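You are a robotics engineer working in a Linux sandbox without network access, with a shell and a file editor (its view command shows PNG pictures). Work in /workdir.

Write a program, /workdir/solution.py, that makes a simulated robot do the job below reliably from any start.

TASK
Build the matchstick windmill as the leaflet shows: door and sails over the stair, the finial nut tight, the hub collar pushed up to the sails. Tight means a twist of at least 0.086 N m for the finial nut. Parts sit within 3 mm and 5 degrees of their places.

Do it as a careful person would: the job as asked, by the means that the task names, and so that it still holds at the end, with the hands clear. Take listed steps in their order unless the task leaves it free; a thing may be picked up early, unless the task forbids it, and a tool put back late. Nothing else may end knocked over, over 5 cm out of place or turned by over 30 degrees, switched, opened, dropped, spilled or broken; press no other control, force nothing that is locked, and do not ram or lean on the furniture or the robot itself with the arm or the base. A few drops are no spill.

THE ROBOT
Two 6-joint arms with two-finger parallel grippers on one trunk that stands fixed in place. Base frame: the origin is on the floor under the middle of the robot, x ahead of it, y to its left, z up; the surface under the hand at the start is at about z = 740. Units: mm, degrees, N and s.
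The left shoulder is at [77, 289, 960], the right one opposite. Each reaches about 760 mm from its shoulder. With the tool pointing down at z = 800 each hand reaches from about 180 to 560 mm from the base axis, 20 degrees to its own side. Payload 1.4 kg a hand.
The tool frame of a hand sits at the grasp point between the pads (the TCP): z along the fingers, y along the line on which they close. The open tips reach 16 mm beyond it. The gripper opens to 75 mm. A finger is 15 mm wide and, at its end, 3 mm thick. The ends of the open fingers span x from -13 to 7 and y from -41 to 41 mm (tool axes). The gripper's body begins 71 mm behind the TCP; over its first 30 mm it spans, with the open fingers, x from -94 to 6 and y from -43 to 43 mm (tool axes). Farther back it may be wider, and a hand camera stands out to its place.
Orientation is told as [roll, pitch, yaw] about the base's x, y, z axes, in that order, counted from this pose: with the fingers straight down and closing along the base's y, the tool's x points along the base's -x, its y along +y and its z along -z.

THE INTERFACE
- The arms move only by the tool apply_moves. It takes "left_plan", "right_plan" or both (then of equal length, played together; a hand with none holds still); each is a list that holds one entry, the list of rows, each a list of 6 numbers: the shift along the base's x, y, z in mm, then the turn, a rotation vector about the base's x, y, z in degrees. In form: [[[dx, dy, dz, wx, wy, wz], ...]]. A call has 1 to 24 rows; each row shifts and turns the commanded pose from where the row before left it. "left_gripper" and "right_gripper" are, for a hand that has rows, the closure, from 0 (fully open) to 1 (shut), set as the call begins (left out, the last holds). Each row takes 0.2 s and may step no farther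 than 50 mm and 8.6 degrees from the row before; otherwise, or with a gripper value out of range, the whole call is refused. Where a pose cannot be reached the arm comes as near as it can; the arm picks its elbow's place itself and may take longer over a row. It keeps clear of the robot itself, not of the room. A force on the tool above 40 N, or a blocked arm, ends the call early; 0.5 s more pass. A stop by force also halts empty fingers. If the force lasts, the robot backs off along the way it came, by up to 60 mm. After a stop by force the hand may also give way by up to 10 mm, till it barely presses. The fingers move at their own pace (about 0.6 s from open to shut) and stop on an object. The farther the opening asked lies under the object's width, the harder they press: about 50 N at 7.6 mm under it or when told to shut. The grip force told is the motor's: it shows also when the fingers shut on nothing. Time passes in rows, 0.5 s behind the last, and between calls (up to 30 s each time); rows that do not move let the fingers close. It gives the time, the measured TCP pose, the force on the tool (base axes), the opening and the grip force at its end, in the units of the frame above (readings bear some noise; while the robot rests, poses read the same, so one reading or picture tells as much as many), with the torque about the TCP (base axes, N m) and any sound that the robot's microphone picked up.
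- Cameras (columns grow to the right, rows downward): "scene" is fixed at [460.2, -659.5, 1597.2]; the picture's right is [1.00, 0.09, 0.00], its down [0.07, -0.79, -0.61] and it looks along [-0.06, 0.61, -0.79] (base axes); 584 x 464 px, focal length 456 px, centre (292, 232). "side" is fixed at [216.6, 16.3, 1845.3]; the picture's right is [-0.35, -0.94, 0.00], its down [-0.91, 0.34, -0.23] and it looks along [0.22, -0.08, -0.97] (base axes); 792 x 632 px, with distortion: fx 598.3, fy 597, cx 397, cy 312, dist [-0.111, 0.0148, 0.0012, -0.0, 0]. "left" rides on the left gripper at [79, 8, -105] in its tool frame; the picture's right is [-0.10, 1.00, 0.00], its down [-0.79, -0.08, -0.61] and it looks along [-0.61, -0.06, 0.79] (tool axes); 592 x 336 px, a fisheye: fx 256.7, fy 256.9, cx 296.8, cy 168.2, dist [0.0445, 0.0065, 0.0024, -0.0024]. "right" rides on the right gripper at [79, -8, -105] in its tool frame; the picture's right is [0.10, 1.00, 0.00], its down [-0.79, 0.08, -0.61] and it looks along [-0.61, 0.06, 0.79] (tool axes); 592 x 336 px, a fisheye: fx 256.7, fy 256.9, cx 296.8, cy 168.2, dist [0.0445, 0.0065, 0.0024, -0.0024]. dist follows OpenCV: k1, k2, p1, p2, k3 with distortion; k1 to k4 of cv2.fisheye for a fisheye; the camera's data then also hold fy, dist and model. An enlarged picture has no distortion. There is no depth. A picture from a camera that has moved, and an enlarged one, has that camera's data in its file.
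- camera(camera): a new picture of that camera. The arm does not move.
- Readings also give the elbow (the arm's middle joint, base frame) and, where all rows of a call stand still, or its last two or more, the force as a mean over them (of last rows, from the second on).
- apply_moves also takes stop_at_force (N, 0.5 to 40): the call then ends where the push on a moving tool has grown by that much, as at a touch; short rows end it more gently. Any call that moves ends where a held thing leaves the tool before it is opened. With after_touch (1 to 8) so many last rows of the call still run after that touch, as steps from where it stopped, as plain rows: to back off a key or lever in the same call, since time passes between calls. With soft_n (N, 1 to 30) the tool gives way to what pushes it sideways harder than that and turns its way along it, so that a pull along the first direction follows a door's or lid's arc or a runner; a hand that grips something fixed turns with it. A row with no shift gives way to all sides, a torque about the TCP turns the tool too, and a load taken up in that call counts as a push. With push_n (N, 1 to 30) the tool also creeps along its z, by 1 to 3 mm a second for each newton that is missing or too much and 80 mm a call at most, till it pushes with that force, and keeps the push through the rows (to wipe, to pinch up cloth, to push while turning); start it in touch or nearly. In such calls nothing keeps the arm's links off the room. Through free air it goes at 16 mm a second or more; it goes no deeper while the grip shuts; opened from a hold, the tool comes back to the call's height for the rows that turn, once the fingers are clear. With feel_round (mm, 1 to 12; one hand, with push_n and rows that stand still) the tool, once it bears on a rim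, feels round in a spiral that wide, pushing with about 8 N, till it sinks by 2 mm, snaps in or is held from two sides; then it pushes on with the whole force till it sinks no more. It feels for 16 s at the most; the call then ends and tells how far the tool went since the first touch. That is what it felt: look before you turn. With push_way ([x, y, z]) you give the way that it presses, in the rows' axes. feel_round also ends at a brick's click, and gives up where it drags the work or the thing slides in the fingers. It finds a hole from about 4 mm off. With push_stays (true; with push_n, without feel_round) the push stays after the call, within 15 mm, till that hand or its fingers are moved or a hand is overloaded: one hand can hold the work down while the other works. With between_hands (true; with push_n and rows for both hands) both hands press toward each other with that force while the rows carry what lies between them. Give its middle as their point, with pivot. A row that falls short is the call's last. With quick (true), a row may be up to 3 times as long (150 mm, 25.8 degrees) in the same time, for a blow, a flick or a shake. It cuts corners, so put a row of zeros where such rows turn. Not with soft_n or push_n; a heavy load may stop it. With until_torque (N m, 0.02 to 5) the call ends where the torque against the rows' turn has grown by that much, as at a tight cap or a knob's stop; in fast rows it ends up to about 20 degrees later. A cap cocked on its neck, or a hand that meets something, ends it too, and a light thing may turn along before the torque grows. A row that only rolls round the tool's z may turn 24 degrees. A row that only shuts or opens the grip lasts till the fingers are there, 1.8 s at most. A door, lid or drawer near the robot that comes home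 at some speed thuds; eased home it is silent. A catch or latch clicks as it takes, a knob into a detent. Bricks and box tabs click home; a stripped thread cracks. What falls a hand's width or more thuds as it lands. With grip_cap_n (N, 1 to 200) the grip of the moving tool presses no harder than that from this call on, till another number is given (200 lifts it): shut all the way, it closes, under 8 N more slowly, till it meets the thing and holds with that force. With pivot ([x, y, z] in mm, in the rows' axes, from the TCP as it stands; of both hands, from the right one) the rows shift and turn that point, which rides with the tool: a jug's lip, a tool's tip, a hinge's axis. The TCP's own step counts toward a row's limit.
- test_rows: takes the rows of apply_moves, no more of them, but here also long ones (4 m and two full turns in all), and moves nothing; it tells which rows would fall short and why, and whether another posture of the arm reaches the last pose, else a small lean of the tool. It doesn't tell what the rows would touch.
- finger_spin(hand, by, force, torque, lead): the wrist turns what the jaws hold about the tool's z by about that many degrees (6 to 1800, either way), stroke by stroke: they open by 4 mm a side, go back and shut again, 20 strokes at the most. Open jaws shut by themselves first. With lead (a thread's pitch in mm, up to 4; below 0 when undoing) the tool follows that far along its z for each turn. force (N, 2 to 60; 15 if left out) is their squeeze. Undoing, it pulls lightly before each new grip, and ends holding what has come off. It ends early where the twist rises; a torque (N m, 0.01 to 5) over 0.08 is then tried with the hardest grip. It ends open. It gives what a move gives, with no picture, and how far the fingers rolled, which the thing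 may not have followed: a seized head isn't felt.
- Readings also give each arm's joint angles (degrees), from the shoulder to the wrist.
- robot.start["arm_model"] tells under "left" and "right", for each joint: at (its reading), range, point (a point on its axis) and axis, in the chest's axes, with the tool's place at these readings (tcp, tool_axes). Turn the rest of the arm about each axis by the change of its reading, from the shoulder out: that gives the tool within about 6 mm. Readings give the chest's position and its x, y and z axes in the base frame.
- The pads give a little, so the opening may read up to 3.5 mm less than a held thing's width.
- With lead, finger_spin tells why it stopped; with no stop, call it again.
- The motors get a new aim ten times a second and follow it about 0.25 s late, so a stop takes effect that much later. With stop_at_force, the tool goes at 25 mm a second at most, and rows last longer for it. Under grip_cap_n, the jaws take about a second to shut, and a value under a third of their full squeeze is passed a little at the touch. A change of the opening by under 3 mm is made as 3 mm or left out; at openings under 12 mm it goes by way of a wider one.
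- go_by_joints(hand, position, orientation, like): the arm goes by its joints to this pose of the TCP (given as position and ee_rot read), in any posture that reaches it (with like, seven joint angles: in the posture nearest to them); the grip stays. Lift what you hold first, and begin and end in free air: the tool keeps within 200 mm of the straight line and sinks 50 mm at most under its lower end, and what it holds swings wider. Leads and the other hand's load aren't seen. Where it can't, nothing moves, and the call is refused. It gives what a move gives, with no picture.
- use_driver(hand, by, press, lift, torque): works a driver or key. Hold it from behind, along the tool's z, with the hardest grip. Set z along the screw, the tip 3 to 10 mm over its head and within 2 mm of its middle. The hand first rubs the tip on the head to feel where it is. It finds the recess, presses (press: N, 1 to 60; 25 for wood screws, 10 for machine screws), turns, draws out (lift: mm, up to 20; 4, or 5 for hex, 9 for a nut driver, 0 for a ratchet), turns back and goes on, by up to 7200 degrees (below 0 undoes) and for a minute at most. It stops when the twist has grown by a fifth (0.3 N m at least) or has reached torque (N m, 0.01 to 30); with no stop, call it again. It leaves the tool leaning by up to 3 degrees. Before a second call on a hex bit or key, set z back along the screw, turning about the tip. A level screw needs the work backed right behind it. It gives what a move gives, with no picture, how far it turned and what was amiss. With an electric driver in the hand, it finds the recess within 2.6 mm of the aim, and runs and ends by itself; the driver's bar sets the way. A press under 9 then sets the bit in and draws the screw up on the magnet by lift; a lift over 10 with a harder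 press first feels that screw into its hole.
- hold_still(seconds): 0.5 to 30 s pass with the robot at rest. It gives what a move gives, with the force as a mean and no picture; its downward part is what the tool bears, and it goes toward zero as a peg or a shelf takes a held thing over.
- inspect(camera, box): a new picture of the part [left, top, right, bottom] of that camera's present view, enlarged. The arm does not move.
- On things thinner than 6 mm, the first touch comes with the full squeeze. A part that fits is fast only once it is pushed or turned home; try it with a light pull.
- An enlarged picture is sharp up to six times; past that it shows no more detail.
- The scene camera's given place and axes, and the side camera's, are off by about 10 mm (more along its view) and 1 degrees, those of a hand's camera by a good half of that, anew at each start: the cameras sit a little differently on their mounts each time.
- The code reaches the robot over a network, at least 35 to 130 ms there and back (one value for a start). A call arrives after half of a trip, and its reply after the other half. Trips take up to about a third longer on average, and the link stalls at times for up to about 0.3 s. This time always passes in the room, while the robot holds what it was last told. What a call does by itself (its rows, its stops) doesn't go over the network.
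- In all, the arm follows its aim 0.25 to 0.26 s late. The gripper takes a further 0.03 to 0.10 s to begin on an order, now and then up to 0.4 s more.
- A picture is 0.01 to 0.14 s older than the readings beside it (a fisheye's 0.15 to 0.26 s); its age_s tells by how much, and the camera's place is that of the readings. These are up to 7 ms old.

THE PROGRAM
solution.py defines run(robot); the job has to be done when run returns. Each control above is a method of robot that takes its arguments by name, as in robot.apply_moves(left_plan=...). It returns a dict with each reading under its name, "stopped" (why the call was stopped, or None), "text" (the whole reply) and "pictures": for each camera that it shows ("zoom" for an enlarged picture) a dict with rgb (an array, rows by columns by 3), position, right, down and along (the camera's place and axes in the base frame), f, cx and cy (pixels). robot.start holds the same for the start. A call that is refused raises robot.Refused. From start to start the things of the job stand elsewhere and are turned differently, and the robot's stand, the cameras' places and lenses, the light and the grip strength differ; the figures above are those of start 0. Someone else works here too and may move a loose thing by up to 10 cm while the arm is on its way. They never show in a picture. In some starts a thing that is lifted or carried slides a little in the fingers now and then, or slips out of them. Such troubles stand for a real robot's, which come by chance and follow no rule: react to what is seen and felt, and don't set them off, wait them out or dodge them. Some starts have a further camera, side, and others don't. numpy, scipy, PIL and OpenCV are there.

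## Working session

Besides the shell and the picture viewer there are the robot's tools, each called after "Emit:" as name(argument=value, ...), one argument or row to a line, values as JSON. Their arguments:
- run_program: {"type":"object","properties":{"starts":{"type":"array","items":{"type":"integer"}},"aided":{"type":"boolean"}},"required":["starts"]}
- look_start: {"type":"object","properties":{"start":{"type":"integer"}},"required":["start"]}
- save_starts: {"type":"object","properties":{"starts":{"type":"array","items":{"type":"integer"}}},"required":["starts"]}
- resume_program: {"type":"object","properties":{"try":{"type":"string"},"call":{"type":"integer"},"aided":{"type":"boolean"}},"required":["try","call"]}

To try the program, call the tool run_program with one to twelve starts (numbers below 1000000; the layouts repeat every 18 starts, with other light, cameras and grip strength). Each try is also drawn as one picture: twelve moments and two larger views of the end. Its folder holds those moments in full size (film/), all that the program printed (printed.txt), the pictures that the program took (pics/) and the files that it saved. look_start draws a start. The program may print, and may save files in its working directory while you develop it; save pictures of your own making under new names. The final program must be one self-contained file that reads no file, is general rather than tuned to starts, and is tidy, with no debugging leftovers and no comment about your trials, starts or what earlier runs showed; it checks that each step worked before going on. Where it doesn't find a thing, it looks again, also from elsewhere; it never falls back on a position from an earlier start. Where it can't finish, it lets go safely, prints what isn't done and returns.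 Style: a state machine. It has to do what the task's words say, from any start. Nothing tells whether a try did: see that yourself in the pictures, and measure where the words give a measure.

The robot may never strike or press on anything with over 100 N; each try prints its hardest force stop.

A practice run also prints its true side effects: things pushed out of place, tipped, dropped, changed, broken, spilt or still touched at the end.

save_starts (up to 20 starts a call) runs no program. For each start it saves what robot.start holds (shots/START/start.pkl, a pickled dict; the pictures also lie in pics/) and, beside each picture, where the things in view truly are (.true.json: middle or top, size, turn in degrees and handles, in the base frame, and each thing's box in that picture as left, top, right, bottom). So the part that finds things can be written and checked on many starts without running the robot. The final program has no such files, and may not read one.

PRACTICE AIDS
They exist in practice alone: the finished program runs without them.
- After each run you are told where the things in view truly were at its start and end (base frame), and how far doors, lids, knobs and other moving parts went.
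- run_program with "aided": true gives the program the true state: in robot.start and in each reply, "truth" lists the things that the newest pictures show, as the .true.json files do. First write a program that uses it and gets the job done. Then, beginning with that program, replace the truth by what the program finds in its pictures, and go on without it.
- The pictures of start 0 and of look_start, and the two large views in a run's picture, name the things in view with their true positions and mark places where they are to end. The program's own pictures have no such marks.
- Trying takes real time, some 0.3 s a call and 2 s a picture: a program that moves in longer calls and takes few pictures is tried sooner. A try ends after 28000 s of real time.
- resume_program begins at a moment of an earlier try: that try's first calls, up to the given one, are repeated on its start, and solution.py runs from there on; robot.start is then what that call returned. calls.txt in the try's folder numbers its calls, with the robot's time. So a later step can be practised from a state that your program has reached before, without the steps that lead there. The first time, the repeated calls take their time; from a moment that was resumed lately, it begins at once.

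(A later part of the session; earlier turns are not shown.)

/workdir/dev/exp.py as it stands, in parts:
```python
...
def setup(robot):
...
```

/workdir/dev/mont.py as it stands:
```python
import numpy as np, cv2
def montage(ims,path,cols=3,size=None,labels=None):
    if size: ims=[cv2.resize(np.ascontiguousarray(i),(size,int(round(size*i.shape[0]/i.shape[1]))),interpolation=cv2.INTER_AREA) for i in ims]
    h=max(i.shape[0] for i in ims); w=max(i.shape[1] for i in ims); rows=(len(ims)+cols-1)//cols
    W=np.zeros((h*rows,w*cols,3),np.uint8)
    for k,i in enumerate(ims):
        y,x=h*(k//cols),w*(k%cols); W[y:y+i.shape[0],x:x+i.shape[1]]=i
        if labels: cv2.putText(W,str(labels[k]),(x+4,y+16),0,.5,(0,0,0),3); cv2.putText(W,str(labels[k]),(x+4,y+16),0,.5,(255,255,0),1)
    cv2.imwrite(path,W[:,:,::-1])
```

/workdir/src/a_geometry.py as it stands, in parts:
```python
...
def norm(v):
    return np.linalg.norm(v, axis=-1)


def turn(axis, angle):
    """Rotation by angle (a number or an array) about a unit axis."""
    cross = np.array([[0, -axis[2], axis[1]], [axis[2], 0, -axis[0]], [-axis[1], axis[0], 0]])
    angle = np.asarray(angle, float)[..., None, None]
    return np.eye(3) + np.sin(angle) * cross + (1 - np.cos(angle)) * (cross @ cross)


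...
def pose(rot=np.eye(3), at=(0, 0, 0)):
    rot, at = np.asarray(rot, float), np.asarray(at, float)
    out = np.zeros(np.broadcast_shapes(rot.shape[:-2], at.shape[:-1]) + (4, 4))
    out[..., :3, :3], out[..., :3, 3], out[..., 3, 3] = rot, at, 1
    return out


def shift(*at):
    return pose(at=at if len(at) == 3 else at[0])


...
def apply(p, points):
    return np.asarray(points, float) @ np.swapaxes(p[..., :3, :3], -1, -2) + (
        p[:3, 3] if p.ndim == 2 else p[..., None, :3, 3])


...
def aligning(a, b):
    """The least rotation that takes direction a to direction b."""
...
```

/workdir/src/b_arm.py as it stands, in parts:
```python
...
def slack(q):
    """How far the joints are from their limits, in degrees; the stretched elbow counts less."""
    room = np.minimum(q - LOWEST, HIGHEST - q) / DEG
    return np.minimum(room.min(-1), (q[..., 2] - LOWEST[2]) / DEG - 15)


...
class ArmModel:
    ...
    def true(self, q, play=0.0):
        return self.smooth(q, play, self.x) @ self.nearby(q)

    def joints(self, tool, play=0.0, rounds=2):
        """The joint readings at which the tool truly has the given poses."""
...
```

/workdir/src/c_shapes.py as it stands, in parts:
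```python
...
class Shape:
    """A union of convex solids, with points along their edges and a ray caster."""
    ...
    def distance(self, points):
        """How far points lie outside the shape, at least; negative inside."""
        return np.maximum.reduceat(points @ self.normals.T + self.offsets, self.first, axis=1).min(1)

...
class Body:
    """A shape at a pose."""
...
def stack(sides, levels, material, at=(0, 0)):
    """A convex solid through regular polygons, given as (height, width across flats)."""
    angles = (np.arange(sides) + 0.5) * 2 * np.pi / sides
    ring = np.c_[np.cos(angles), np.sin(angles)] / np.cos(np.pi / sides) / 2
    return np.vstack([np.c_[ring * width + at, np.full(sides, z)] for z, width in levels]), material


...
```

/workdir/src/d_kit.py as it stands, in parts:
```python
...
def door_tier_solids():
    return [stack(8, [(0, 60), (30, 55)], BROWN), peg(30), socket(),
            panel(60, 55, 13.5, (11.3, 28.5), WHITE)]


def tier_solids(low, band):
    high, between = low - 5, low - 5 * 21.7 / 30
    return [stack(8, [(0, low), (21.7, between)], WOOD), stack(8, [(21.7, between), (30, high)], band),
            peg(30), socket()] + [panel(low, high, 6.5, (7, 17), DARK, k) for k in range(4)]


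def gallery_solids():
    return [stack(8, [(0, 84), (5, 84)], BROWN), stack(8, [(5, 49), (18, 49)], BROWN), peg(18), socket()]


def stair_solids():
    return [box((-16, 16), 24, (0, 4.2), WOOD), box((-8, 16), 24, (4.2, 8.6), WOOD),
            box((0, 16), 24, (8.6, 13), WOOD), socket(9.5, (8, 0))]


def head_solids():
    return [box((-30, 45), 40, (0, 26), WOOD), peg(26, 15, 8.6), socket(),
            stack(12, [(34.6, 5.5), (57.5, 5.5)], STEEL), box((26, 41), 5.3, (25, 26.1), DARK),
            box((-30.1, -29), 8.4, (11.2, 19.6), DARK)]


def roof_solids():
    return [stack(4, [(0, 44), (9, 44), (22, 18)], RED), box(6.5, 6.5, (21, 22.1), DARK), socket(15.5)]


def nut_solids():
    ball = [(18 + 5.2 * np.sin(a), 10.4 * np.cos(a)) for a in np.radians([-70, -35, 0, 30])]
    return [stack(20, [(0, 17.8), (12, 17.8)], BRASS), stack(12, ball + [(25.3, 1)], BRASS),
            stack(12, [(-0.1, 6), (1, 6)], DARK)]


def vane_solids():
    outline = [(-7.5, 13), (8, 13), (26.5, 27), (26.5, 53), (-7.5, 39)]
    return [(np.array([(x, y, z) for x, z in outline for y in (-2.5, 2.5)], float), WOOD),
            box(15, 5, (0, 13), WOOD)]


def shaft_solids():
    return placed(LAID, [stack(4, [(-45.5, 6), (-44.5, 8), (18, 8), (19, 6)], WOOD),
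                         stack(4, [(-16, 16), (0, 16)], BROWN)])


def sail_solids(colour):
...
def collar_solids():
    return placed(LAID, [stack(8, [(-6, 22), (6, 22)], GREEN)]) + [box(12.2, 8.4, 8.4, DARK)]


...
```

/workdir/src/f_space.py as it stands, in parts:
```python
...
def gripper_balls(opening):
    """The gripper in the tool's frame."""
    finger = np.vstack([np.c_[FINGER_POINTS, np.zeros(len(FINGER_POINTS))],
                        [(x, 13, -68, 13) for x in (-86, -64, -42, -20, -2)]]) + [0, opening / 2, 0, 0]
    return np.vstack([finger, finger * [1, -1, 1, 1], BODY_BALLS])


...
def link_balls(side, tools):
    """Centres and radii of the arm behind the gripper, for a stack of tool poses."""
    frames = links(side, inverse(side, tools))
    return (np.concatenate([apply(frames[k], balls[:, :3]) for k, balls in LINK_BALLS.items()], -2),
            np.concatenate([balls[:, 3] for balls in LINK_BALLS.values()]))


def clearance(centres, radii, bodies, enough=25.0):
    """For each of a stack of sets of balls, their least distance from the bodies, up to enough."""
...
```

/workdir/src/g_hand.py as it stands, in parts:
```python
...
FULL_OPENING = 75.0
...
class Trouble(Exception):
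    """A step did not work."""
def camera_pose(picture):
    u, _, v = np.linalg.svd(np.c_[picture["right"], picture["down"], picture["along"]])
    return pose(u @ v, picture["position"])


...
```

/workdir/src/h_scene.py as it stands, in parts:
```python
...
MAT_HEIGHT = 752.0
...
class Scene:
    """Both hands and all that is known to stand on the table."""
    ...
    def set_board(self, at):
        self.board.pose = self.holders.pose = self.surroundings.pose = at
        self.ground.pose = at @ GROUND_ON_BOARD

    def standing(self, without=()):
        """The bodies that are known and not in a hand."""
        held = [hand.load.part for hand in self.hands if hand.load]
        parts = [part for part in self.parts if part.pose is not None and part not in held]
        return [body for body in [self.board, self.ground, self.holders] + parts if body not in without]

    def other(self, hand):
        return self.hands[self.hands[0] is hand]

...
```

Emit:
run_program(
  starts=[0],
)

```text
start 0: the program ran to its end; ended at 53 s after 33 calls; force stops 0; side effects: none; picture: runs/008_start0/film.png
truly, at the start (base frame, mm): door tier middle [522.0, 294.0, 772.0], turned -36.0 degrees; wide tier middle [306.0, 31.0, 768.0], turned -115.0 degrees; mill gallery middle [343.0, 188.0, 766.0], turned 92.0 degrees; medium tier middle [562.0, 138.0, 772.0], turned -32.0 degrees; narrow tier middle [513.0, 434.0, 772.0], turned -128.0 degrees; door stair middle [599.0, 263.0, 758.0], turned -99.0 degrees; mill head middle [529.0, -172.0, 781.0], turned -40.0 degrees; mill roof middle [594.0, -401.0, 759.0], turned 0.0 degrees; tail vane middle [543.0, -335.0, 778.0], turned -90.0 degrees; wind shaft middle [401.0, -110.0, 760.0], turned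 -90.0 degrees; sail arm middle [493.0, -302.0, 764.0], turned -94.0 degrees; sail arm middle [374.0, -245.0, 818.0], turned 178.0 degrees; hub collar middle [374.0, -340.0, 763.0], turned -90.0 degrees; finial nut middle [557.0, -95.0, 761.0], turned -7.0 degrees; rubbing cork middle [319.0, -532.0, 771.0], turned -90.0 degrees; burnisher middle [389.0, -532.0, 779.0], turned -90.0 degrees
truly, at the end (base frame, mm): door tier middle [522.0, 294.0, 772.0], turned -36.0 degrees; wide tier middle [306.0, 31.0, 768.0], turned -115.0 degrees; mill gallery middle [343.0, 188.0, 766.0], turned 92.0 degrees; medium tier middle [562.0, 138.0, 772.0], turned -32.0 degrees; narrow tier middle [513.0, 434.0, 772.0], turned -128.0 degrees; door stair middle [599.0, 263.0, 758.0], turned -99.0 degrees; mill head middle [529.0, -172.0, 781.0], turned -40.0 degrees; mill roof middle [594.0, -401.0, 759.0], turned 0.0 degrees; tail vane middle [543.0, -335.0, 778.0], turned -90.0 degrees; wind shaft middle [401.0, -110.0, 760.0], turned -90.0 degrees; sail arm middle [493.0, -302.0, 764.0], turned -94.0 degrees; sail arm middle [374.0, -245.0, 818.0], turned 178.0 degrees; hub collar middle [374.0, -340.0, 763.0], turned -90.0 degrees; finial nut middle [557.0, -95.0, 761.0], turned -7.0 degrees; rubbing cork middle [319.0, -532.0, 771.0], turned -90.0 degrees; burnisher middle [389.0, -532.0, 779.0], turned -90.0 degrees
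left mount [-2.2 -3.3 -0.8 | -0.2 0.5 0.2] 0.98 138
ground [499.9    9.34 764.  ]
True 0.86 733
  [3.0 -0.6 -3.0 | 0.4 -0.4 0.2] 0.85 811 miss [-52.1 -21.2 -32.1 | -4.5 3.7 17.4]
  [0.5 -0.5 1.7 | -0.4 -0.1 -0.3] 0.84 783 miss [-50.9 -22.5 -30.6 | -9.1 6.3 14.0]
  [0.3 0.8 -0.5 | -0.0 -0.0 0.0] 0.88 765 miss [-48.7 -24.4 -33.9 | -9.9 0.5 14.7]
  [-2.0 -1.2 0.3 | -0.4 0.5 -0.3] 0.82 817 miss [-55.3 -18.5 -48.6 | -2.3 11.2 16.0]
  [-0.0 0.3 0.5 | 0.1 -0.3 0.1] 0.85 867 miss [-48.6 -19.6 -32.4 | -7.4 3.9 15.9]
  [-0.9 -0.8 0.2 | -0.0 0.1 -0.1] 0.86 812 miss [-50.4 -18.9 -47.2 | -5.2 6.5 15.4]
gain [0.99 0.99 1.02] [[-0.57 -1.08 -0.85 -0.5  -0.72 -1.05]
 [ 0.2   1.3   0.55  0.88  0.5   0.45]]
right mount [-2.0 -0.4 5.6 | -0.2 -0.1 0.2] 0.97 153
ground [484.54  30.47 764.  ]
True 0.76 777
  [1.6 0.1 -0.3 | 0.1 -0.4 -0.0] 0.79 809 miss [-0.6 -2.9 0.6 | -0.6 0.4 0.1]
  [-0.3 -1.7 -0.9 | -0.2 0.1 -0.2] 0.77 774 miss [-2.5 -2.6 -1.7 | -0.5 0.6 0.2]
  [1.1 0.6 0.4 | -0.0 -0.6 0.1] 0.77 790 miss [-0.1 0.4 -1.5 | -0.2 0.2 -0.5]
  [0.9 -0.1 0.2 | -0.2 -0.6 0.4] 0.79 702 miss [-0.5 -0.6 -1.0 | -0.1 0.3 0.5]
  [1.4 2.3 1.3 | 0.4 -0.3 0.2] 0.81 762 miss [-1.8 -0.5 -1.8 | -0.5 0.2 0.1]
  [0.8 -0.1 0.6 | 0.3 -0.4 -0.2] 0.8 824 miss [-1.8 -0.7 -2.8 | -0.1 0.5 -0.3]
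gain [0.95 0.99 1.06] [[-0.32 -1.12 -0.72 -0.8  -0.73 -0.67]
 [ 0.35  1.15  0.73  0.65  0.69  0.68]]
```

```bash
cd /workdir && head -12 runs/008_start0/calls.txt | cut -c1-420
```

```text
1 1.0 s apply_moves
2 1.1 s inspect
3 1.2 s inspect
4 1.4 s inspect
5 4.2 s apply_moves
6 4.3 s inspect
7 6.7 s apply_moves
8 6.8 s inspect
9 9.2 s apply_moves
10 9.3 s inspect
11 13.8 s apply_moves
12 13.8 s inspect
```

View /workdir/runs/008_start0/film.png

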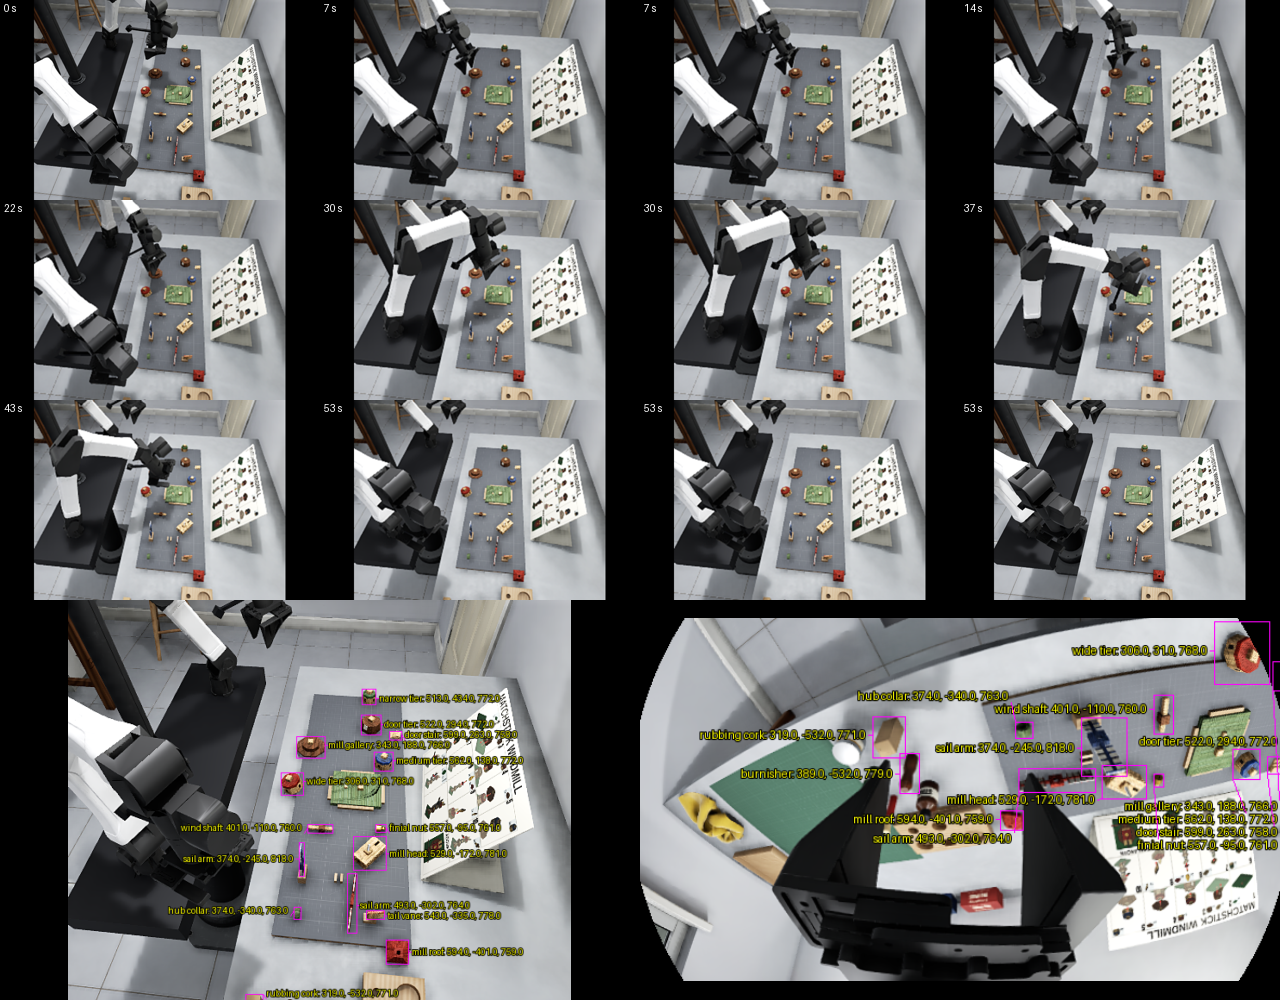

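```bash
cd /workdir
cat > src/i_parts.py <<'EOF'
from h_scene import *

# ----------------------------------------------------------------------------
# The parts: how each can rest, how it can be held, and where it goes
# ----------------------------------------------------------------------------


def turns_about(axis, count):
    return list(pose(turn(axis, np.arange(count) * 2 * np.pi / count)))


def level(degrees):
    return turn(Z, degrees * DEG) @ X


class Grasp:
    """The tool's pose in a part's frame, the width it closes on, and how much less it is liked."""

    def __init__(self, tool, width, cost, openings):
        self.tool, self.width, self.cost, self.openings = tool, width, cost, openings


class Part(Body):
    """A part of the kit. It goes along way, over the last depth mm, to its seat on its parent."""

    def __init__(self, name, solids, symmetries, grips, parent, seat, depth, way=-Z):
        super().__init__(Shape(solids), None)
        self.name, self.symmetries, self.grips = name, symmetries, grips
        self.parent, self.seat, self.depth, self.way = parent, seat, depth, way
        self.doubt, self.built = None, False
        self.rests = self.find_rests()
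        self.grasps = self.find_grasps()

    def find_rests(self):
        """The unlike ways to lie on a plane at height 0, each with the tilt that it can stand."""
        hulls = [ConvexHull(corners) for corners, material in self.shape.solids if material != DARK]
        mass = np.average([h.points.mean(0) for h in hulls], 0, [h.volume for h in hulls])
        corners, rests = np.vstack([h.points for h in hulls]), []
        for *down, offset in np.unique(ConvexHull(corners).equations.round(4), axis=0):
            rest = pose(aligning(down, -Z), (0, 0, -offset))
            rest[:2, 3] = -apply(rest, self.shape.centre)[:2]
            points, middle = apply(rest, corners), apply(rest, mass)
            foot = ConvexHull(points[points[:, 2] < 0.3, :2], qhull_options="QJ").equations
            tilt = np.arctan2(-(foot[:, :2] @ middle[:2] + foot[:, 2]).max(), middle[2])
            alike = any((s[:3, :3] @ down) @ other[2, :3] < -0.98 for s in self.symmetries for other, _ in rests)
            if tilt > 5 * DEG and not alike:
                rests.append((rest, tilt))
        return sorted(rests, key=lambda r: -r[0][2, 2] - r[1] / 10)

    def find_grasps(self):
        """All ways to put the pads on the gripping places without the hand meeting the part."""
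        grasps, itself = [], [Body(self.shape, np.eye(4))]
        for centre, axis, width, depths, cost in self.grips:
            rots = [aligning(Y, sign * axis) @ turn(Y, a * DEG) for sign in (1, -1) for a in range(0, 360, 10)]
            for rank, depth in enumerate(depths):
                tools = np.array([pose(rot, centre - rot @ (-1, 0, depth)) for rot in rots])
                openings = [min(width + spare, FULL_OPENING) for spare in (2.5, 16, 10, 6)]
                fits = []
                for opening in openings:
                    balls = gripper_balls(opening)
                    backs = (0,) if opening == openings[0] else (0, 8, 16, 28)
                    rooms = [clearance(apply(tools @ shift(0, 0, -back), balls[:, :3]), balls[:, 3], itself, 3)
                             for back in backs]
                    fits.append(np.min(rooms, 0) > (0.1 if opening == openings[0] else 1.0))
                for tool, (shut, *opened) in zip(tools, np.transpose(fits)):
                    if shut and any(opened):
                        wide = [o for o, fit in zip(openings[1:], opened) if fit]
                        grasps.append(Grasp(tool, width, cost + rank, wide))
        return grasps

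    def goal(self):
        return self.parent.pose @ self.seat


def octagon_grips(z, width, depths):
    return [((0, 0, z), level(a), width, depths, 0) for a in (0, 45, 90, 135)]


def peg_grips(z, width, cost):
    return [((0, 0, z), axis, width, (11,), cost) for axis in (X, Y)]


def make_parts(ground):
    """The parts in the leaflet's order. A grip is: place, closing line, width, depths on the pad, cost."""
    once, square = turns_about(Z, 1), turns_about(Z, 4)
    stair = Part("stair", stair_solids(), once, [((6, 0, 8), Y, 24, (10, 12), 0)], ground, shift(-38, 0, 12), 7)
    door = Part("door tier", door_tier_solids(), once, octagon_grips(17, 58, (6, 10)) + peg_grips(36, 16, 3),
                ground, shift(10, 0, 12), 11)

    def tier(name, width, band, parent, height):
        return Part(name, tier_solids(width, band), square,
                    octagon_grips(17, width - 2, (6, 10)) + peg_grips(36, 16, 3), parent, shift(0, 0, height), 11)

    wide = tier("wide tier", 55, RED, door, 30)
    gallery = Part("gallery", gallery_solids(), square, octagon_grips(13, 49, (11,)) + peg_grips(24, 16, 2),
                   wide, shift(0, 0, 30), 11)
    medium = tier("medium tier", 49, BLUE, gallery, 18)
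    narrow = tier("narrow tier", 44, GREEN, medium, 30)
    head = Part("head", head_solids(), once,
                [((2, 0, 15), Y, 40, (6, 10), 0), ((0, 0, 31), X, 15, (11, 13), 6)], narrow, shift(0, 0, 30), 11)
    roof = Part("roof", roof_solids(), square, [((0, 0, 7), axis, 44, (10, 12), 0) for axis in (X, Y)],
                head, shift(0, 0, 26), 31.5)
    nut = Part("finial nut", nut_solids(), turns_about(Z, 24),
               [((0, 0, 7), level(a), 17.8, (11, 13), 0) for a in range(0, 180, 15)], head, shift(0, 0, 48), 9.5)
    vane = Part("tail vane", vane_solids(), once, [((7, 0, 33), Y, 5, (8,), 0), ((15, 0, 40), Y, 5, (8,), 2)],
                head, shift(33.5, 0, 13), 13)
    shaft = Part("wind shaft", shaft_solids(), turns_about(X, 4),
                 [((-8, 0, 0), axis, 16, (9, 11), 0) for axis in (Y, Z)], head, shift(-30, 0, 15.4), 19, X)
    either_face = [a @ b for a in turns_about(X, 2) for b in turns_about(Z, 2)]
    hub_grips = [((0, 0, 0), Z, 23.5, (11, 13), 0)] + [((0, 0, z), Y, 23.5, (12,), 2) for z in (-8, 8)]
    red = Part("red sail", sail_solids(RED), either_face, hub_grips, shaft, shift(-19.5, 0, 0), 29.5, X)
    blue = Part("blue sail", sail_solids(BLUE), either_face, hub_grips,
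                shaft, pose(turn(X, 90 * DEG), (-26.5, 0, 0)), 22.5, X)
    collar = Part("hub collar", collar_solids(), [a @ b for a in turns_about(X, 4) for b in turns_about(Z, 2)],
                  [((0, 0, 0), turn(X, a * DEG) @ Y, 22, (10, 12), 0) for a in (0, 45, 90, 135)],
                  shaft, shift(-36, 0, 0), 15.5, X)
    return [stair, door, wide, gallery, medium, narrow, head, roof, nut, vane, shaft, red, blue, collar]
EOF
cat > src/j_plan.py <<'EOF'
from i_parts import *

# ----------------------------------------------------------------------------
# Planning: with which hand and grasp a part gets to its seat, if need be by way of the mat
# ----------------------------------------------------------------------------

BACK_OFF = 42.0         # how far along the fingers a hand stands off before and after a grasp
LIFT = 34.0             # how far a part is lifted straight up
HOVER = 12.0            # how far a part waits before it meets its parent
REGRASP_COST = 14.0


class Move:
    """One carry: the hand, the grasp, its opening at both ends, and where the part is to be left."""

    def __init__(self, hand, grasp, openings, target, final):
        self.hand, self.grasp, self.target, self.final = hand, grasp, target, final
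        self.pick_opening, self.leave_opening = openings


class Planner:
    """Weighs every grasp of a part, by either hand, at the places where it may be taken or left."""

    def __init__(self, scene, part):
        self.scene, self.part = scene, part
        self.tools = np.array([grasp.tool for grasp in part.grasps])
        self.costs = np.array([grasp.cost for grasp in part.grasps], float)

    def reach_costs(self, at, lift):
        """By hand and grasp, the cost of the arm's posture at the part, lifted, and backed off."""
        tools = at[..., None, :, :] @ self.tools
        ends = np.stack([tools, shift(lift) @ tools, tools @ shift(0, 0, -BACK_OFF)])
        least = np.stack([slack(hand.model.joints(ends, rounds=0)).min(0) for hand in self.scene.hands], -2)
        flatness = np.maximum(np.arccos(np.clip(-tools[..., None, :, 2, 2], -1, 1)) / DEG - 45, 0)
        return np.where(least > 7, (np.maximum(25 - least, 0) / 7) ** 2 + (flatness / 25) ** 2, np.inf)

    def room(self, hand, grasp, at, lift):
        """The cost of what stands round a grasp, and the opening to come or go with."""
        tool, best = at @ grasp.tool, (np.inf, None)
        ways = np.array([tool @ shift(0, 0, -back) for back in (0, 12, 26, BACK_OFF)]
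                        + [shift(lift * share) @ tool for share in (0.5, 1)])
        for opening in grasp.openings:
            rooms = self.scene.room(hand, ways, opening, without=[self.part], enough=8)
            cost = (8 - rooms.min()) ** 2 / 10 + (16 - min(opening - grasp.width, 16)) / 4
            if rooms.min() > 1.2 and cost < best[0]:
                best = cost, opening
            if rooms.min() > 4 or rooms.min() < -6:
                break
        return best

    def spots(self):
        """Poses in which the part could be left on the mat for another grasp."""
        part, board = self.part, self.scene.board.pose
        half = BOARD_SIZE / 2 - min(part.shape.radius, 45) - 8
        places = np.array([(x, y, 0) for x in np.linspace(-half[0], half[0], 7)
                           for y in np.linspace(-half[1], half[1], 25)])
        places = apply(board, places)
        others = self.scene.standing([part, self.scene.board])
        column = places[:, None] + np.outer([5, 25, 50], Z)
        room = np.minimum(clearance(column, np.zeros(3), others, 130) - part.shape.radius, 45)
        chosen = []
        for k in np.argsort((places[:, 0] - places[:, 0].min()) / 12 - room):
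            if room[k] > 8 and all(norm(places[k] - other) > 75 for other in chosen):
                chosen.append(places[k])
        rests = [rest for rest, tilt in part.rests if tilt > 20 * DEG]
        return [(pose(turn(Z, yaw * DEG), place) @ rest, number)
                for number, rest in enumerate(rests) for place in chosen[:12] for yaw in range(0, 360, 30)]

    def floor_costs(self, at):
        """By grasp, the cost of coming near the mat on which the part lies."""
        lowest = [(apply(at @ g.tool, balls[:, :3])[:, 2] - balls[:, 3]).min() - MAT_HEIGHT
                  for g in self.part.grasps for balls in [gripper_balls(g.openings[0])]]
        return np.where(np.array(lowest) > 1.2, 0, np.inf)

    def plan(self, shunned=()):
        """The first move of the cheapest way to the seat; shunned are (hand, grasp) that failed."""
        part, hands = self.part, self.scene.hands
        up, out = LIFT * Z, -(part.depth + HOVER) * part.way
        places = [(part.pose, up)] + [(part.goal() @ s, out) for s in part.symmetries]
        table = np.array([self.reach_costs(at, lift) for at, lift in places])
        for hand, grasp in shunned:
            table[0, hands.index(hand), part.grasps.index(grasp)] += 6
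        goals, checked = len(places), {}

        def check(place, h, g):
            """Adds the cost of the room round a grasp, once; tells whether that was new."""
            if (place, h, g) in checked:
                return False
            cost, checked[place, h, g] = self.room(hands[h], part.grasps[g], *places[place])
            table[place, h, g] += cost
            return cost > 0

        for regrasps in (0, 2):
            while True:
                cost, legs = self.cheapest(table, goals, regrasps)
                if not legs or not any([check(place, h, g) for ends, h, g in legs for place in ends]):
                    break
            if regrasps or cost < REGRASP_COST:
                break
            spots = self.spots()
            floors = {number: self.floor_costs(at) for number, at in {n: at for at, n in spots}.items()}
            places += [(at, up) for at, _ in spots]
            table = np.concatenate([table] + [(self.reach_costs(at, up) + floors[n])[None] for at, n in spots])
        if not legs:
            raise Trouble(f"no hand can take the {part.name} to its place")
        (_, place), h, g = legs[0]
        self.cost, self.legs = cost, legs
        return Move(hands[h], part.grasps[g], (checked[0, h, g], checked[place, h, g]), places[place][0],
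                    place < goals)

    def cheapest(self, table, goals, regrasps):
        """The least cost from place 0 to a goal, and the carries: their two places, hand and grasp."""
        flat = table.reshape(len(table), -1)
        own = np.tile(self.costs, table.shape[1])
        onward = np.r_[np.inf, np.zeros(goals - 1), np.full(len(table) - goals, np.inf)]
        stages = []
        for _ in range(regrasps + 1):
            ends = (flat + onward[:, None]).argmin(0)
            totals = flat + (flat[ends, np.arange(len(ends))] + onward[ends] + own)
            stages.append((ends, totals.argmin(1)))
            onward[goals:] = totals[goals:].min(1) + REGRASP_COST
        cost, legs, place = totals[0].min(), [], 0
        for ends, choices in stages[::-1] if np.isfinite(cost) else ():
            choice = choices[place]
            legs.append(((place, ends[choice]), *divmod(choice, len(self.costs))))
            place = ends[choice]
            if place < goals:
                break
        return cost, legs
EOF
cat > dev/truth.py <<'EOF'
# poses of the parts from the practice truth (yaw + tilt only; tilted ones need a fit)
import json,glob,sys; sys.path[:0]=['/workdir/src','/workdir/dev']
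from j_plan import *
NAMES={'door stair':'stair','mill gallery':'gallery','mill head':'head','mill roof':'roof'}
def things(i):
    out={}
    for f in glob.glob(f'/workdir/shots/{i%18}/pics/*.true.json'):
        for t in json.load(open(f))['things']: out[t['name'],tuple(t['centre'])]=t
    return list(out.values())
def board_of(T):
    t=[t for t in T if t['name']=='hub collar']
    if t: return np.array(t[0]['centre'][:2])+[100,370]
    t=[t for t in T if t['name']=='wind shaft']; return np.round(np.array(t[0]['centre'][:2])+[73,140])
def poses(T,B,parts):
    P={p.name:p for p in parts}; out={}
    for t in T:
        n=NAMES.get(t['name'],t['name']); c=np.array(t['centre'])
        if n=='sail arm': n='blue sail' if c[2]>800 else 'red sail'
        if n not in P: continue
        R=turn(Z,(t['yaw']+90)*DEG)
        if n in('wind shaft','hub collar'): R=np.eye(3)
        elif n=='blue sail': R=turn(X,90*DEG)
        elif n=='finial nut' and t['tilt']>45: R=turn(Z,t['yaw']*DEG)@turn(Y,90*DEG)
        elif t['tilt']>60: R=R@(turn(Y,90*DEG) if n=='red sail' else turn(X,90*DEG))
        elif t['tilt']>3:
            d=c[:2]-B; k=np.argmax(abs(d)-BOARD_SIZE/2); o=np.eye(3)[k]*np.sign(d[k]); R=turn(np.cross(Z,o),t['tilt']*DEG)@R
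        out[n]=pose(R,c-R@P[n].shape.centre)
    return out
EOF
cat > dev/t11.py <<'EOF'
from truth import *
import pickle,time
class R: pass
t=time.time(); r=R(); r.start=pickle.load(open('shots/0/start.pkl','rb')); S=Scene(r); S.parts=make_parts(S.ground); print(time.time()-t)
print([(p.name,len(p.grasps),[round(t/DEG) for _,t in p.rests]) for p in S.parts])
for i in map(int,sys.argv[1:] or range(18)):
    T=things(i); B=board_of(T); S.set_board(shift(*B,752)); Q=poses(T,B,S.parts); t=time.time(); out=[]
    for p in S.parts: p.pose=Q.get(p.name)
    for p in S.parts:
        if p.pose is None: out.append(p.name[:4]+':?')
        else:
          try:
            pl=Planner(S,p); m=pl.plan(); lean=np.arccos(-(m.target@m.grasp.tool)[2,2])/DEG
            out.append('%s:%s%.0f'%(p.name[:4],''.join('LR'[h] for _,h,_ in pl.legs),pl.cost-REGRASP_COST*(len(pl.legs)-1)))
          except Trouble as e: out.append(p.name[:4]+':FAIL')
        p.pose=p.goal()
    print(i,B,'%.0fs'%(time.time()-t),' '.join(out))
EOF
export OMP_NUM_THREADS=1 OPENBLAS_NUM_THREADS=1; timeout 560 python dev/t11.py 0 1 2 3
```

```text
4.517623424530029
[('stair', 144, [65, 25, 25, 23, 6, 23]), ('door tier', 576, [62, 22, 22, 22, 22, 22, 22, 22, 22, 5, 5, 5, 5, 13, 13, 13, 13, 15]), ('wide tier', 576, [60, 22, 22, 7, 16, 15]), ('gallery', 32, [80, 6, 14, 18]), ('medium tier', 576, [57, 22, 22, 11, 19, 16]), ('narrow tier', 576, [54, 22, 22, 13, 16]), ('head', 148, [56, 32, 32, 18, 18, 18, 19]), ('roof', 288, [65, 7, 38]), ('finial nut', 1728, [48, 9]), ('tail vane', 144, [10, 80, 80, 9, 8]), ('wind shaft', 288, [34, 6]), ('red sail', 168, [16, 73]), ('blue sail', 168, [16, 73]), ('hub collar', 576, [23, 61, 23])]
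0 [474.  30.] 3s stai:FAIL door:L1 wide:L1 gall:L5 medi:L1 narr:L1 head:R1 roof:FAIL fini:FAIL tail:FAIL wind:FAIL red :R8 blue:FAIL hub :R3
1 [474.  30.] 4s stai:LL11 door:L1 wide:L0 gall:LL6 medi:L1 narr:L1 head:LL2 roof:FAIL fini:R5 tail:FAIL wind:FAIL red :R7 blue:FAIL hub :R3
2 [374.  80.] 5s stai:LL9 door:L7 wide:L0 gall:L0 medi:L1 narr:L0 head:L0 roof:RL22 fini:R10 tail:R1 wind:FAIL red :R7 blue:FAIL hub :R9
3 [374. 180.] 4s stai:L5 door:L0 wide:L0 gall:L0 medi:L0 narr:L1 head:FAIL roof:FAIL fini:FAIL tail:FAIL wind:FAIL red :FAIL blue:FAIL hub :L3
```

```bash
cd /workdir && cat > dev/t12.py <<'EOF'
from truth import *
import pickle,time
class R: pass
r=R(); r.start=pickle.load(open('shots/0/start.pkl','rb')); S=Scene(r); S.parts=make_parts(S.ground)
i=int(sys.argv[1]); T=things(i); B=board_of(T); S.set_board(shift(*B,752)); Q=poses(T,B,S.parts)
for p in S.parts: p.pose=Q.get(p.name)
def why(p,hand,g,at,lift):
    tool=at@g.tool; ways=np.array([tool@shift(0,0,-b) for b in (0,12,26,BACK_OFF)]+[shift(lift*s)@tool for s in (.5,1)]); o=g.openings[-1]
    balls=gripper_balls(o); c,rr=link_balls(hand.side,ways); C=np.concatenate([c,apply(ways,balls[:,:3])],1); Rr=np.r_[rr,balls[:,3]]; best=(99,)
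    for b in S.standing([p])+[S.surroundings]:
        d=b.shape.distance(apply(inv(b.pose),C.reshape(-1,3))).reshape(C.shape[:2])-Rr; w,k=np.unravel_index(d.argmin(),d.shape)
        best=min(best,(d.min(),getattr(b,'name','fix%d'%len(b.shape.solids)),w,'link' if k<len(rr) else str(balls[k-len(rr)].round().astype(int).tolist())))
    return best
for p in S.parts:
    if any(p.name.startswith(a) for a in sys.argv[2:]):
        pl=Planner(S,p); print(p.name)
        for tag,at,lift in [('start',p.pose,LIFT*Z)]+[('goal',p.goal(),-(p.depth+HOVER)*p.way)]:
            c=pl.reach_costs(at,lift)
            for h in (0,1):
                I=np.flatnonzero(np.isfinite(c[h])); W=[why(p,S.hands[h],p.grasps[g],at,lift) for g in I[:80]]
                L=[round(np.arccos(-(at@p.grasps[g].tool)[2,2])/DEG) for g in I[:80]]
                o=np.argsort([-w[0] for w in W])[:3]
                print('  ',tag,'LR'[h],len(I),'ok',sum(w[0]>1.2 for w in W),[('%d:%.1f %s %d %s'%(L[k],*W[k])) for k in o])
    p.pose=p.goal()
EOF
export OMP_NUM_THREADS=1 OPENBLAS_NUM_THREADS=1; python dev/t12.py 0 stair roof fin tail wind blue
```

```text
stair
   start L 12 ok 0 ['30:0.6 fix3 0 [6, 15, 16, 0]', '40:-0.0 fix3 0 [6, 15, 16, 0]', '30:-1.0 fix3 0 [6, 15, 16, 0]']
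   start R 0 ok 0 []
   goal L 16 ok 2 ['10:2.8 fix7 0 [6, 15, 16, 0]', '20:1.8 fix7 0 [6, 15, 16, 0]', '30:1.0 fix7 0 [6, 15, 16, 0]']
   goal R 16 ok 2 ['10:2.8 fix7 0 [6, 15, 16, 0]', '20:1.8 fix7 0 [6, 15, 16, 0]', '30:1.0 fix7 0 [6, 15, 16, 0]']
roof
   start L 0 ok 0 []
   start R 10 ok 0 ['46:-25.3 fix2 2 [-64, -38, -68, 13]', '46:-25.7 fix2 3 [-42, -38, -68, 13]', '54:-25.8 fix2 0 [-82, -32, -84, 18]']
   goal L 30 ok 14 ['50:5.0 head 0 [6, -25, 16, 0]', '40:5.0 head 0 [-3, 25, 16, 0]', '30:5.0 head 0 [6, -25, 16, 0]']
   goal R 22 ok 12 ['50:5.0 head 0 [6, -25, 16, 0]', '40:5.0 head 0 [-3, 25, 16, 0]', '40:5.0 head 0 [-3, 25, 16, 0]']
finial nut
   start L 145 ok 0 ['62:-19.7 head 5 link', '56:-19.7 narrow tier 3 [-82, 32, -84, 18]', '62:-20.3 head 5 link']
   start R 126 ok 5 ['20:3.8 fix3 0 [6, 14, 16, 0]', '30:2.9 fix3 0 [6, 14, 16, 0]', '40:2.2 fix3 0 [6, 14, 16, 0]']
   goal L 126 ok 20 ['30:3.1 roof 0 [-7, 12, 16, 0]', '40:2.7 roof 0 [-7, 12, 16, 0]', '30:2.5 roof 0 [6, 12, 16, 0]']
   goal R 100 ok 21 ['40:2.2 roof 0 [6, -12, 16, 0]', '90:2.1 roof 1 [6, -12, 16, 0]', '90:2.1 roof 1 [6, -12, 16, 0]']
tail vane
   start L 0 ok 0 []
   start R 14 ok 8 ['10:17.4 fix4 0 [6, 6, 16, 0]', '20:16.6 fix4 0 [6, 6, 16, 0]', '30:16.1 fix4 0 [6, 6, 16, 0]']
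   goal L 12 ok 5 ['40:14.4 finial nut 2 [6, -6, 2, 0]', '50:9.9 finial nut 3 [6, -6, 16, 0]', '40:6.8 finial nut 2 [6, -6, 2, 0]']
   goal R 10 ok 3 ['50:9.9 finial nut 3 [6, -6, 16, 0]', '60:3.3 finial nut 3 [6, -6, 2, 0]', '50:1.7 finial nut 3 [6, -6, 6, 0]']
wind shaft
   start L 18 ok 0 ['20:0.9 fix3 0 [6, 11, 16, 0]', '30:0.2 fix3 0 [6, 11, 16, 0]', '40:-0.2 fix3 0 [6, 11, 16, 0]']
   start R 18 ok 3 ['0:3.0 fix3 0 [-7, 11, 16, 0]', '10:2.1 fix3 0 [-7, 11, 16, 0]', '10:1.9 fix3 0 [6, 11, 16, 0]']
   goal L 20 ok 4 ['90:3.0 head 0 [-7, 14, 16, 0]', '90:2.1 head 0 [-7, 11, 16, 0]', '80:2.1 head 0 [-7, 14, 16, 0]']
   goal R 26 ok 6 ['90:3.0 head 0 [-7, 11, 16, 0]', '90:3.0 head 0 [-7, 14, 16, 0]', '90:2.1 head 0 [-7, 11, 16, 0]']
blue sail
   start L 13 ok 4 ['90:15.7 fix4 0 [6, 24, -16, 0]', '90:15.7 fix4 0 [6, -24, -16, 0]', '70:9.1 fix3 0 [87, 0, -115, 30]']
   start R 14 ok 14 ['0:37.0 fix4 0 [-7, -17, 16, 0]', '10:36.0 fix4 0 [-7, -17, 16, 0]', '10:35.8 fix4 0 [6, -17, 16, 0]']
   goal L 14 ok 1 ['80:1.3 red sail 0 [-3, 15, 16, 0]', '70:1.1 red sail 0 [-3, 15, 16, 0]', '60:1.1 red sail 0 [-3, 15, 16, 0]']
   goal R 17 ok 4 ['90:2.9 red sail 1 [-9, 15, 13, 0]', '90:2.8 red sail 2 [-7, 15, 16, 0]', '90:1.5 red sail 0 [-3, 15, 16, 0]']
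```

```bash
cd /workdir && cat > dev/t13.py <<'EOF'
from truth import *
import pickle
from mont import montage
ims=[]
for i in (0,2,5,7,10,16):
    st=pickle.load(open(f'shots/{i}/start.pkl','rb')); T=things(i); B=board_of(T); p=st['pictures']['side']; C=camera_pose(p)
    V,U=np.meshgrid(np.arange(560,-900,-2.),np.arange(480,-260,-2.)); P=np.stack([U+B[0],V+B[1],0*U+740],-1)
    K=np.array([[p['f'],0,p['cx']],[0,p.get('fy',p['f']),p['cy']],[0,0,1]])
    uv=cv2.projectPoints(apply(inv(C),P.reshape(-1,3)),np.zeros(3),np.zeros(3),K,np.array(p.get('dist',[0.]*5)))[0].reshape(U.shape+(2,)).astype(np.float32)
    im=cv2.remap(p['rgb'],uv,None,1); im[40::50,::3]=(255,0,255); im[::3,30::50]=(255,0,255); ims.append(im)
for i in range(18):
    T=things(i); B=board_of(T); print(i,B,[(t['name'][:4],(np.array(t['centre'][:2])-B).astype(int).tolist()) for t in T if t['name'] in('rubbing cork','burnisher') ],end='; ')
montage(ims,'tmp/a.png',2,labels=(0,2,5,7,10,16))
EOF
export OMP_NUM_THREADS=1 OPENBLAS_NUM_THREADS=1; python dev/t13.py
```

```text
0 [474.  30.] [('rubb', [-155, -562]), ('burn', [-85, -562])]; 1 [474.  30.] []; 2 [374.  80.] []; 3 [374. 180.] [('burn', [-85, -562])]; 4 [374.  30.] []; 5 [474.  80.] []; 6 [424. 180.] []; 7 [424. 180.] []; 8 [474.  80.] []; 9 [474. 130.] [('rubb', [-155, -562]), ('burn', [-85, -562])]; 10 [524. 180.] [('rubb', [-155, -562])]; 11 [474. 230.] [('rubb', [-155, -562]), ('burn', [-85, -562])]; 12 [474. 130.] [('rubb', [-155, -562]), ('burn', [-85, -562])]; 13 [424.  80.] []; 14 [374. 180.] []; 15 [474. 130.] [('rubb', [-155, -562]), ('burn', [-85, -562])]; 16 [424.  80.] []; 17 [474.  30.] []; 
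```

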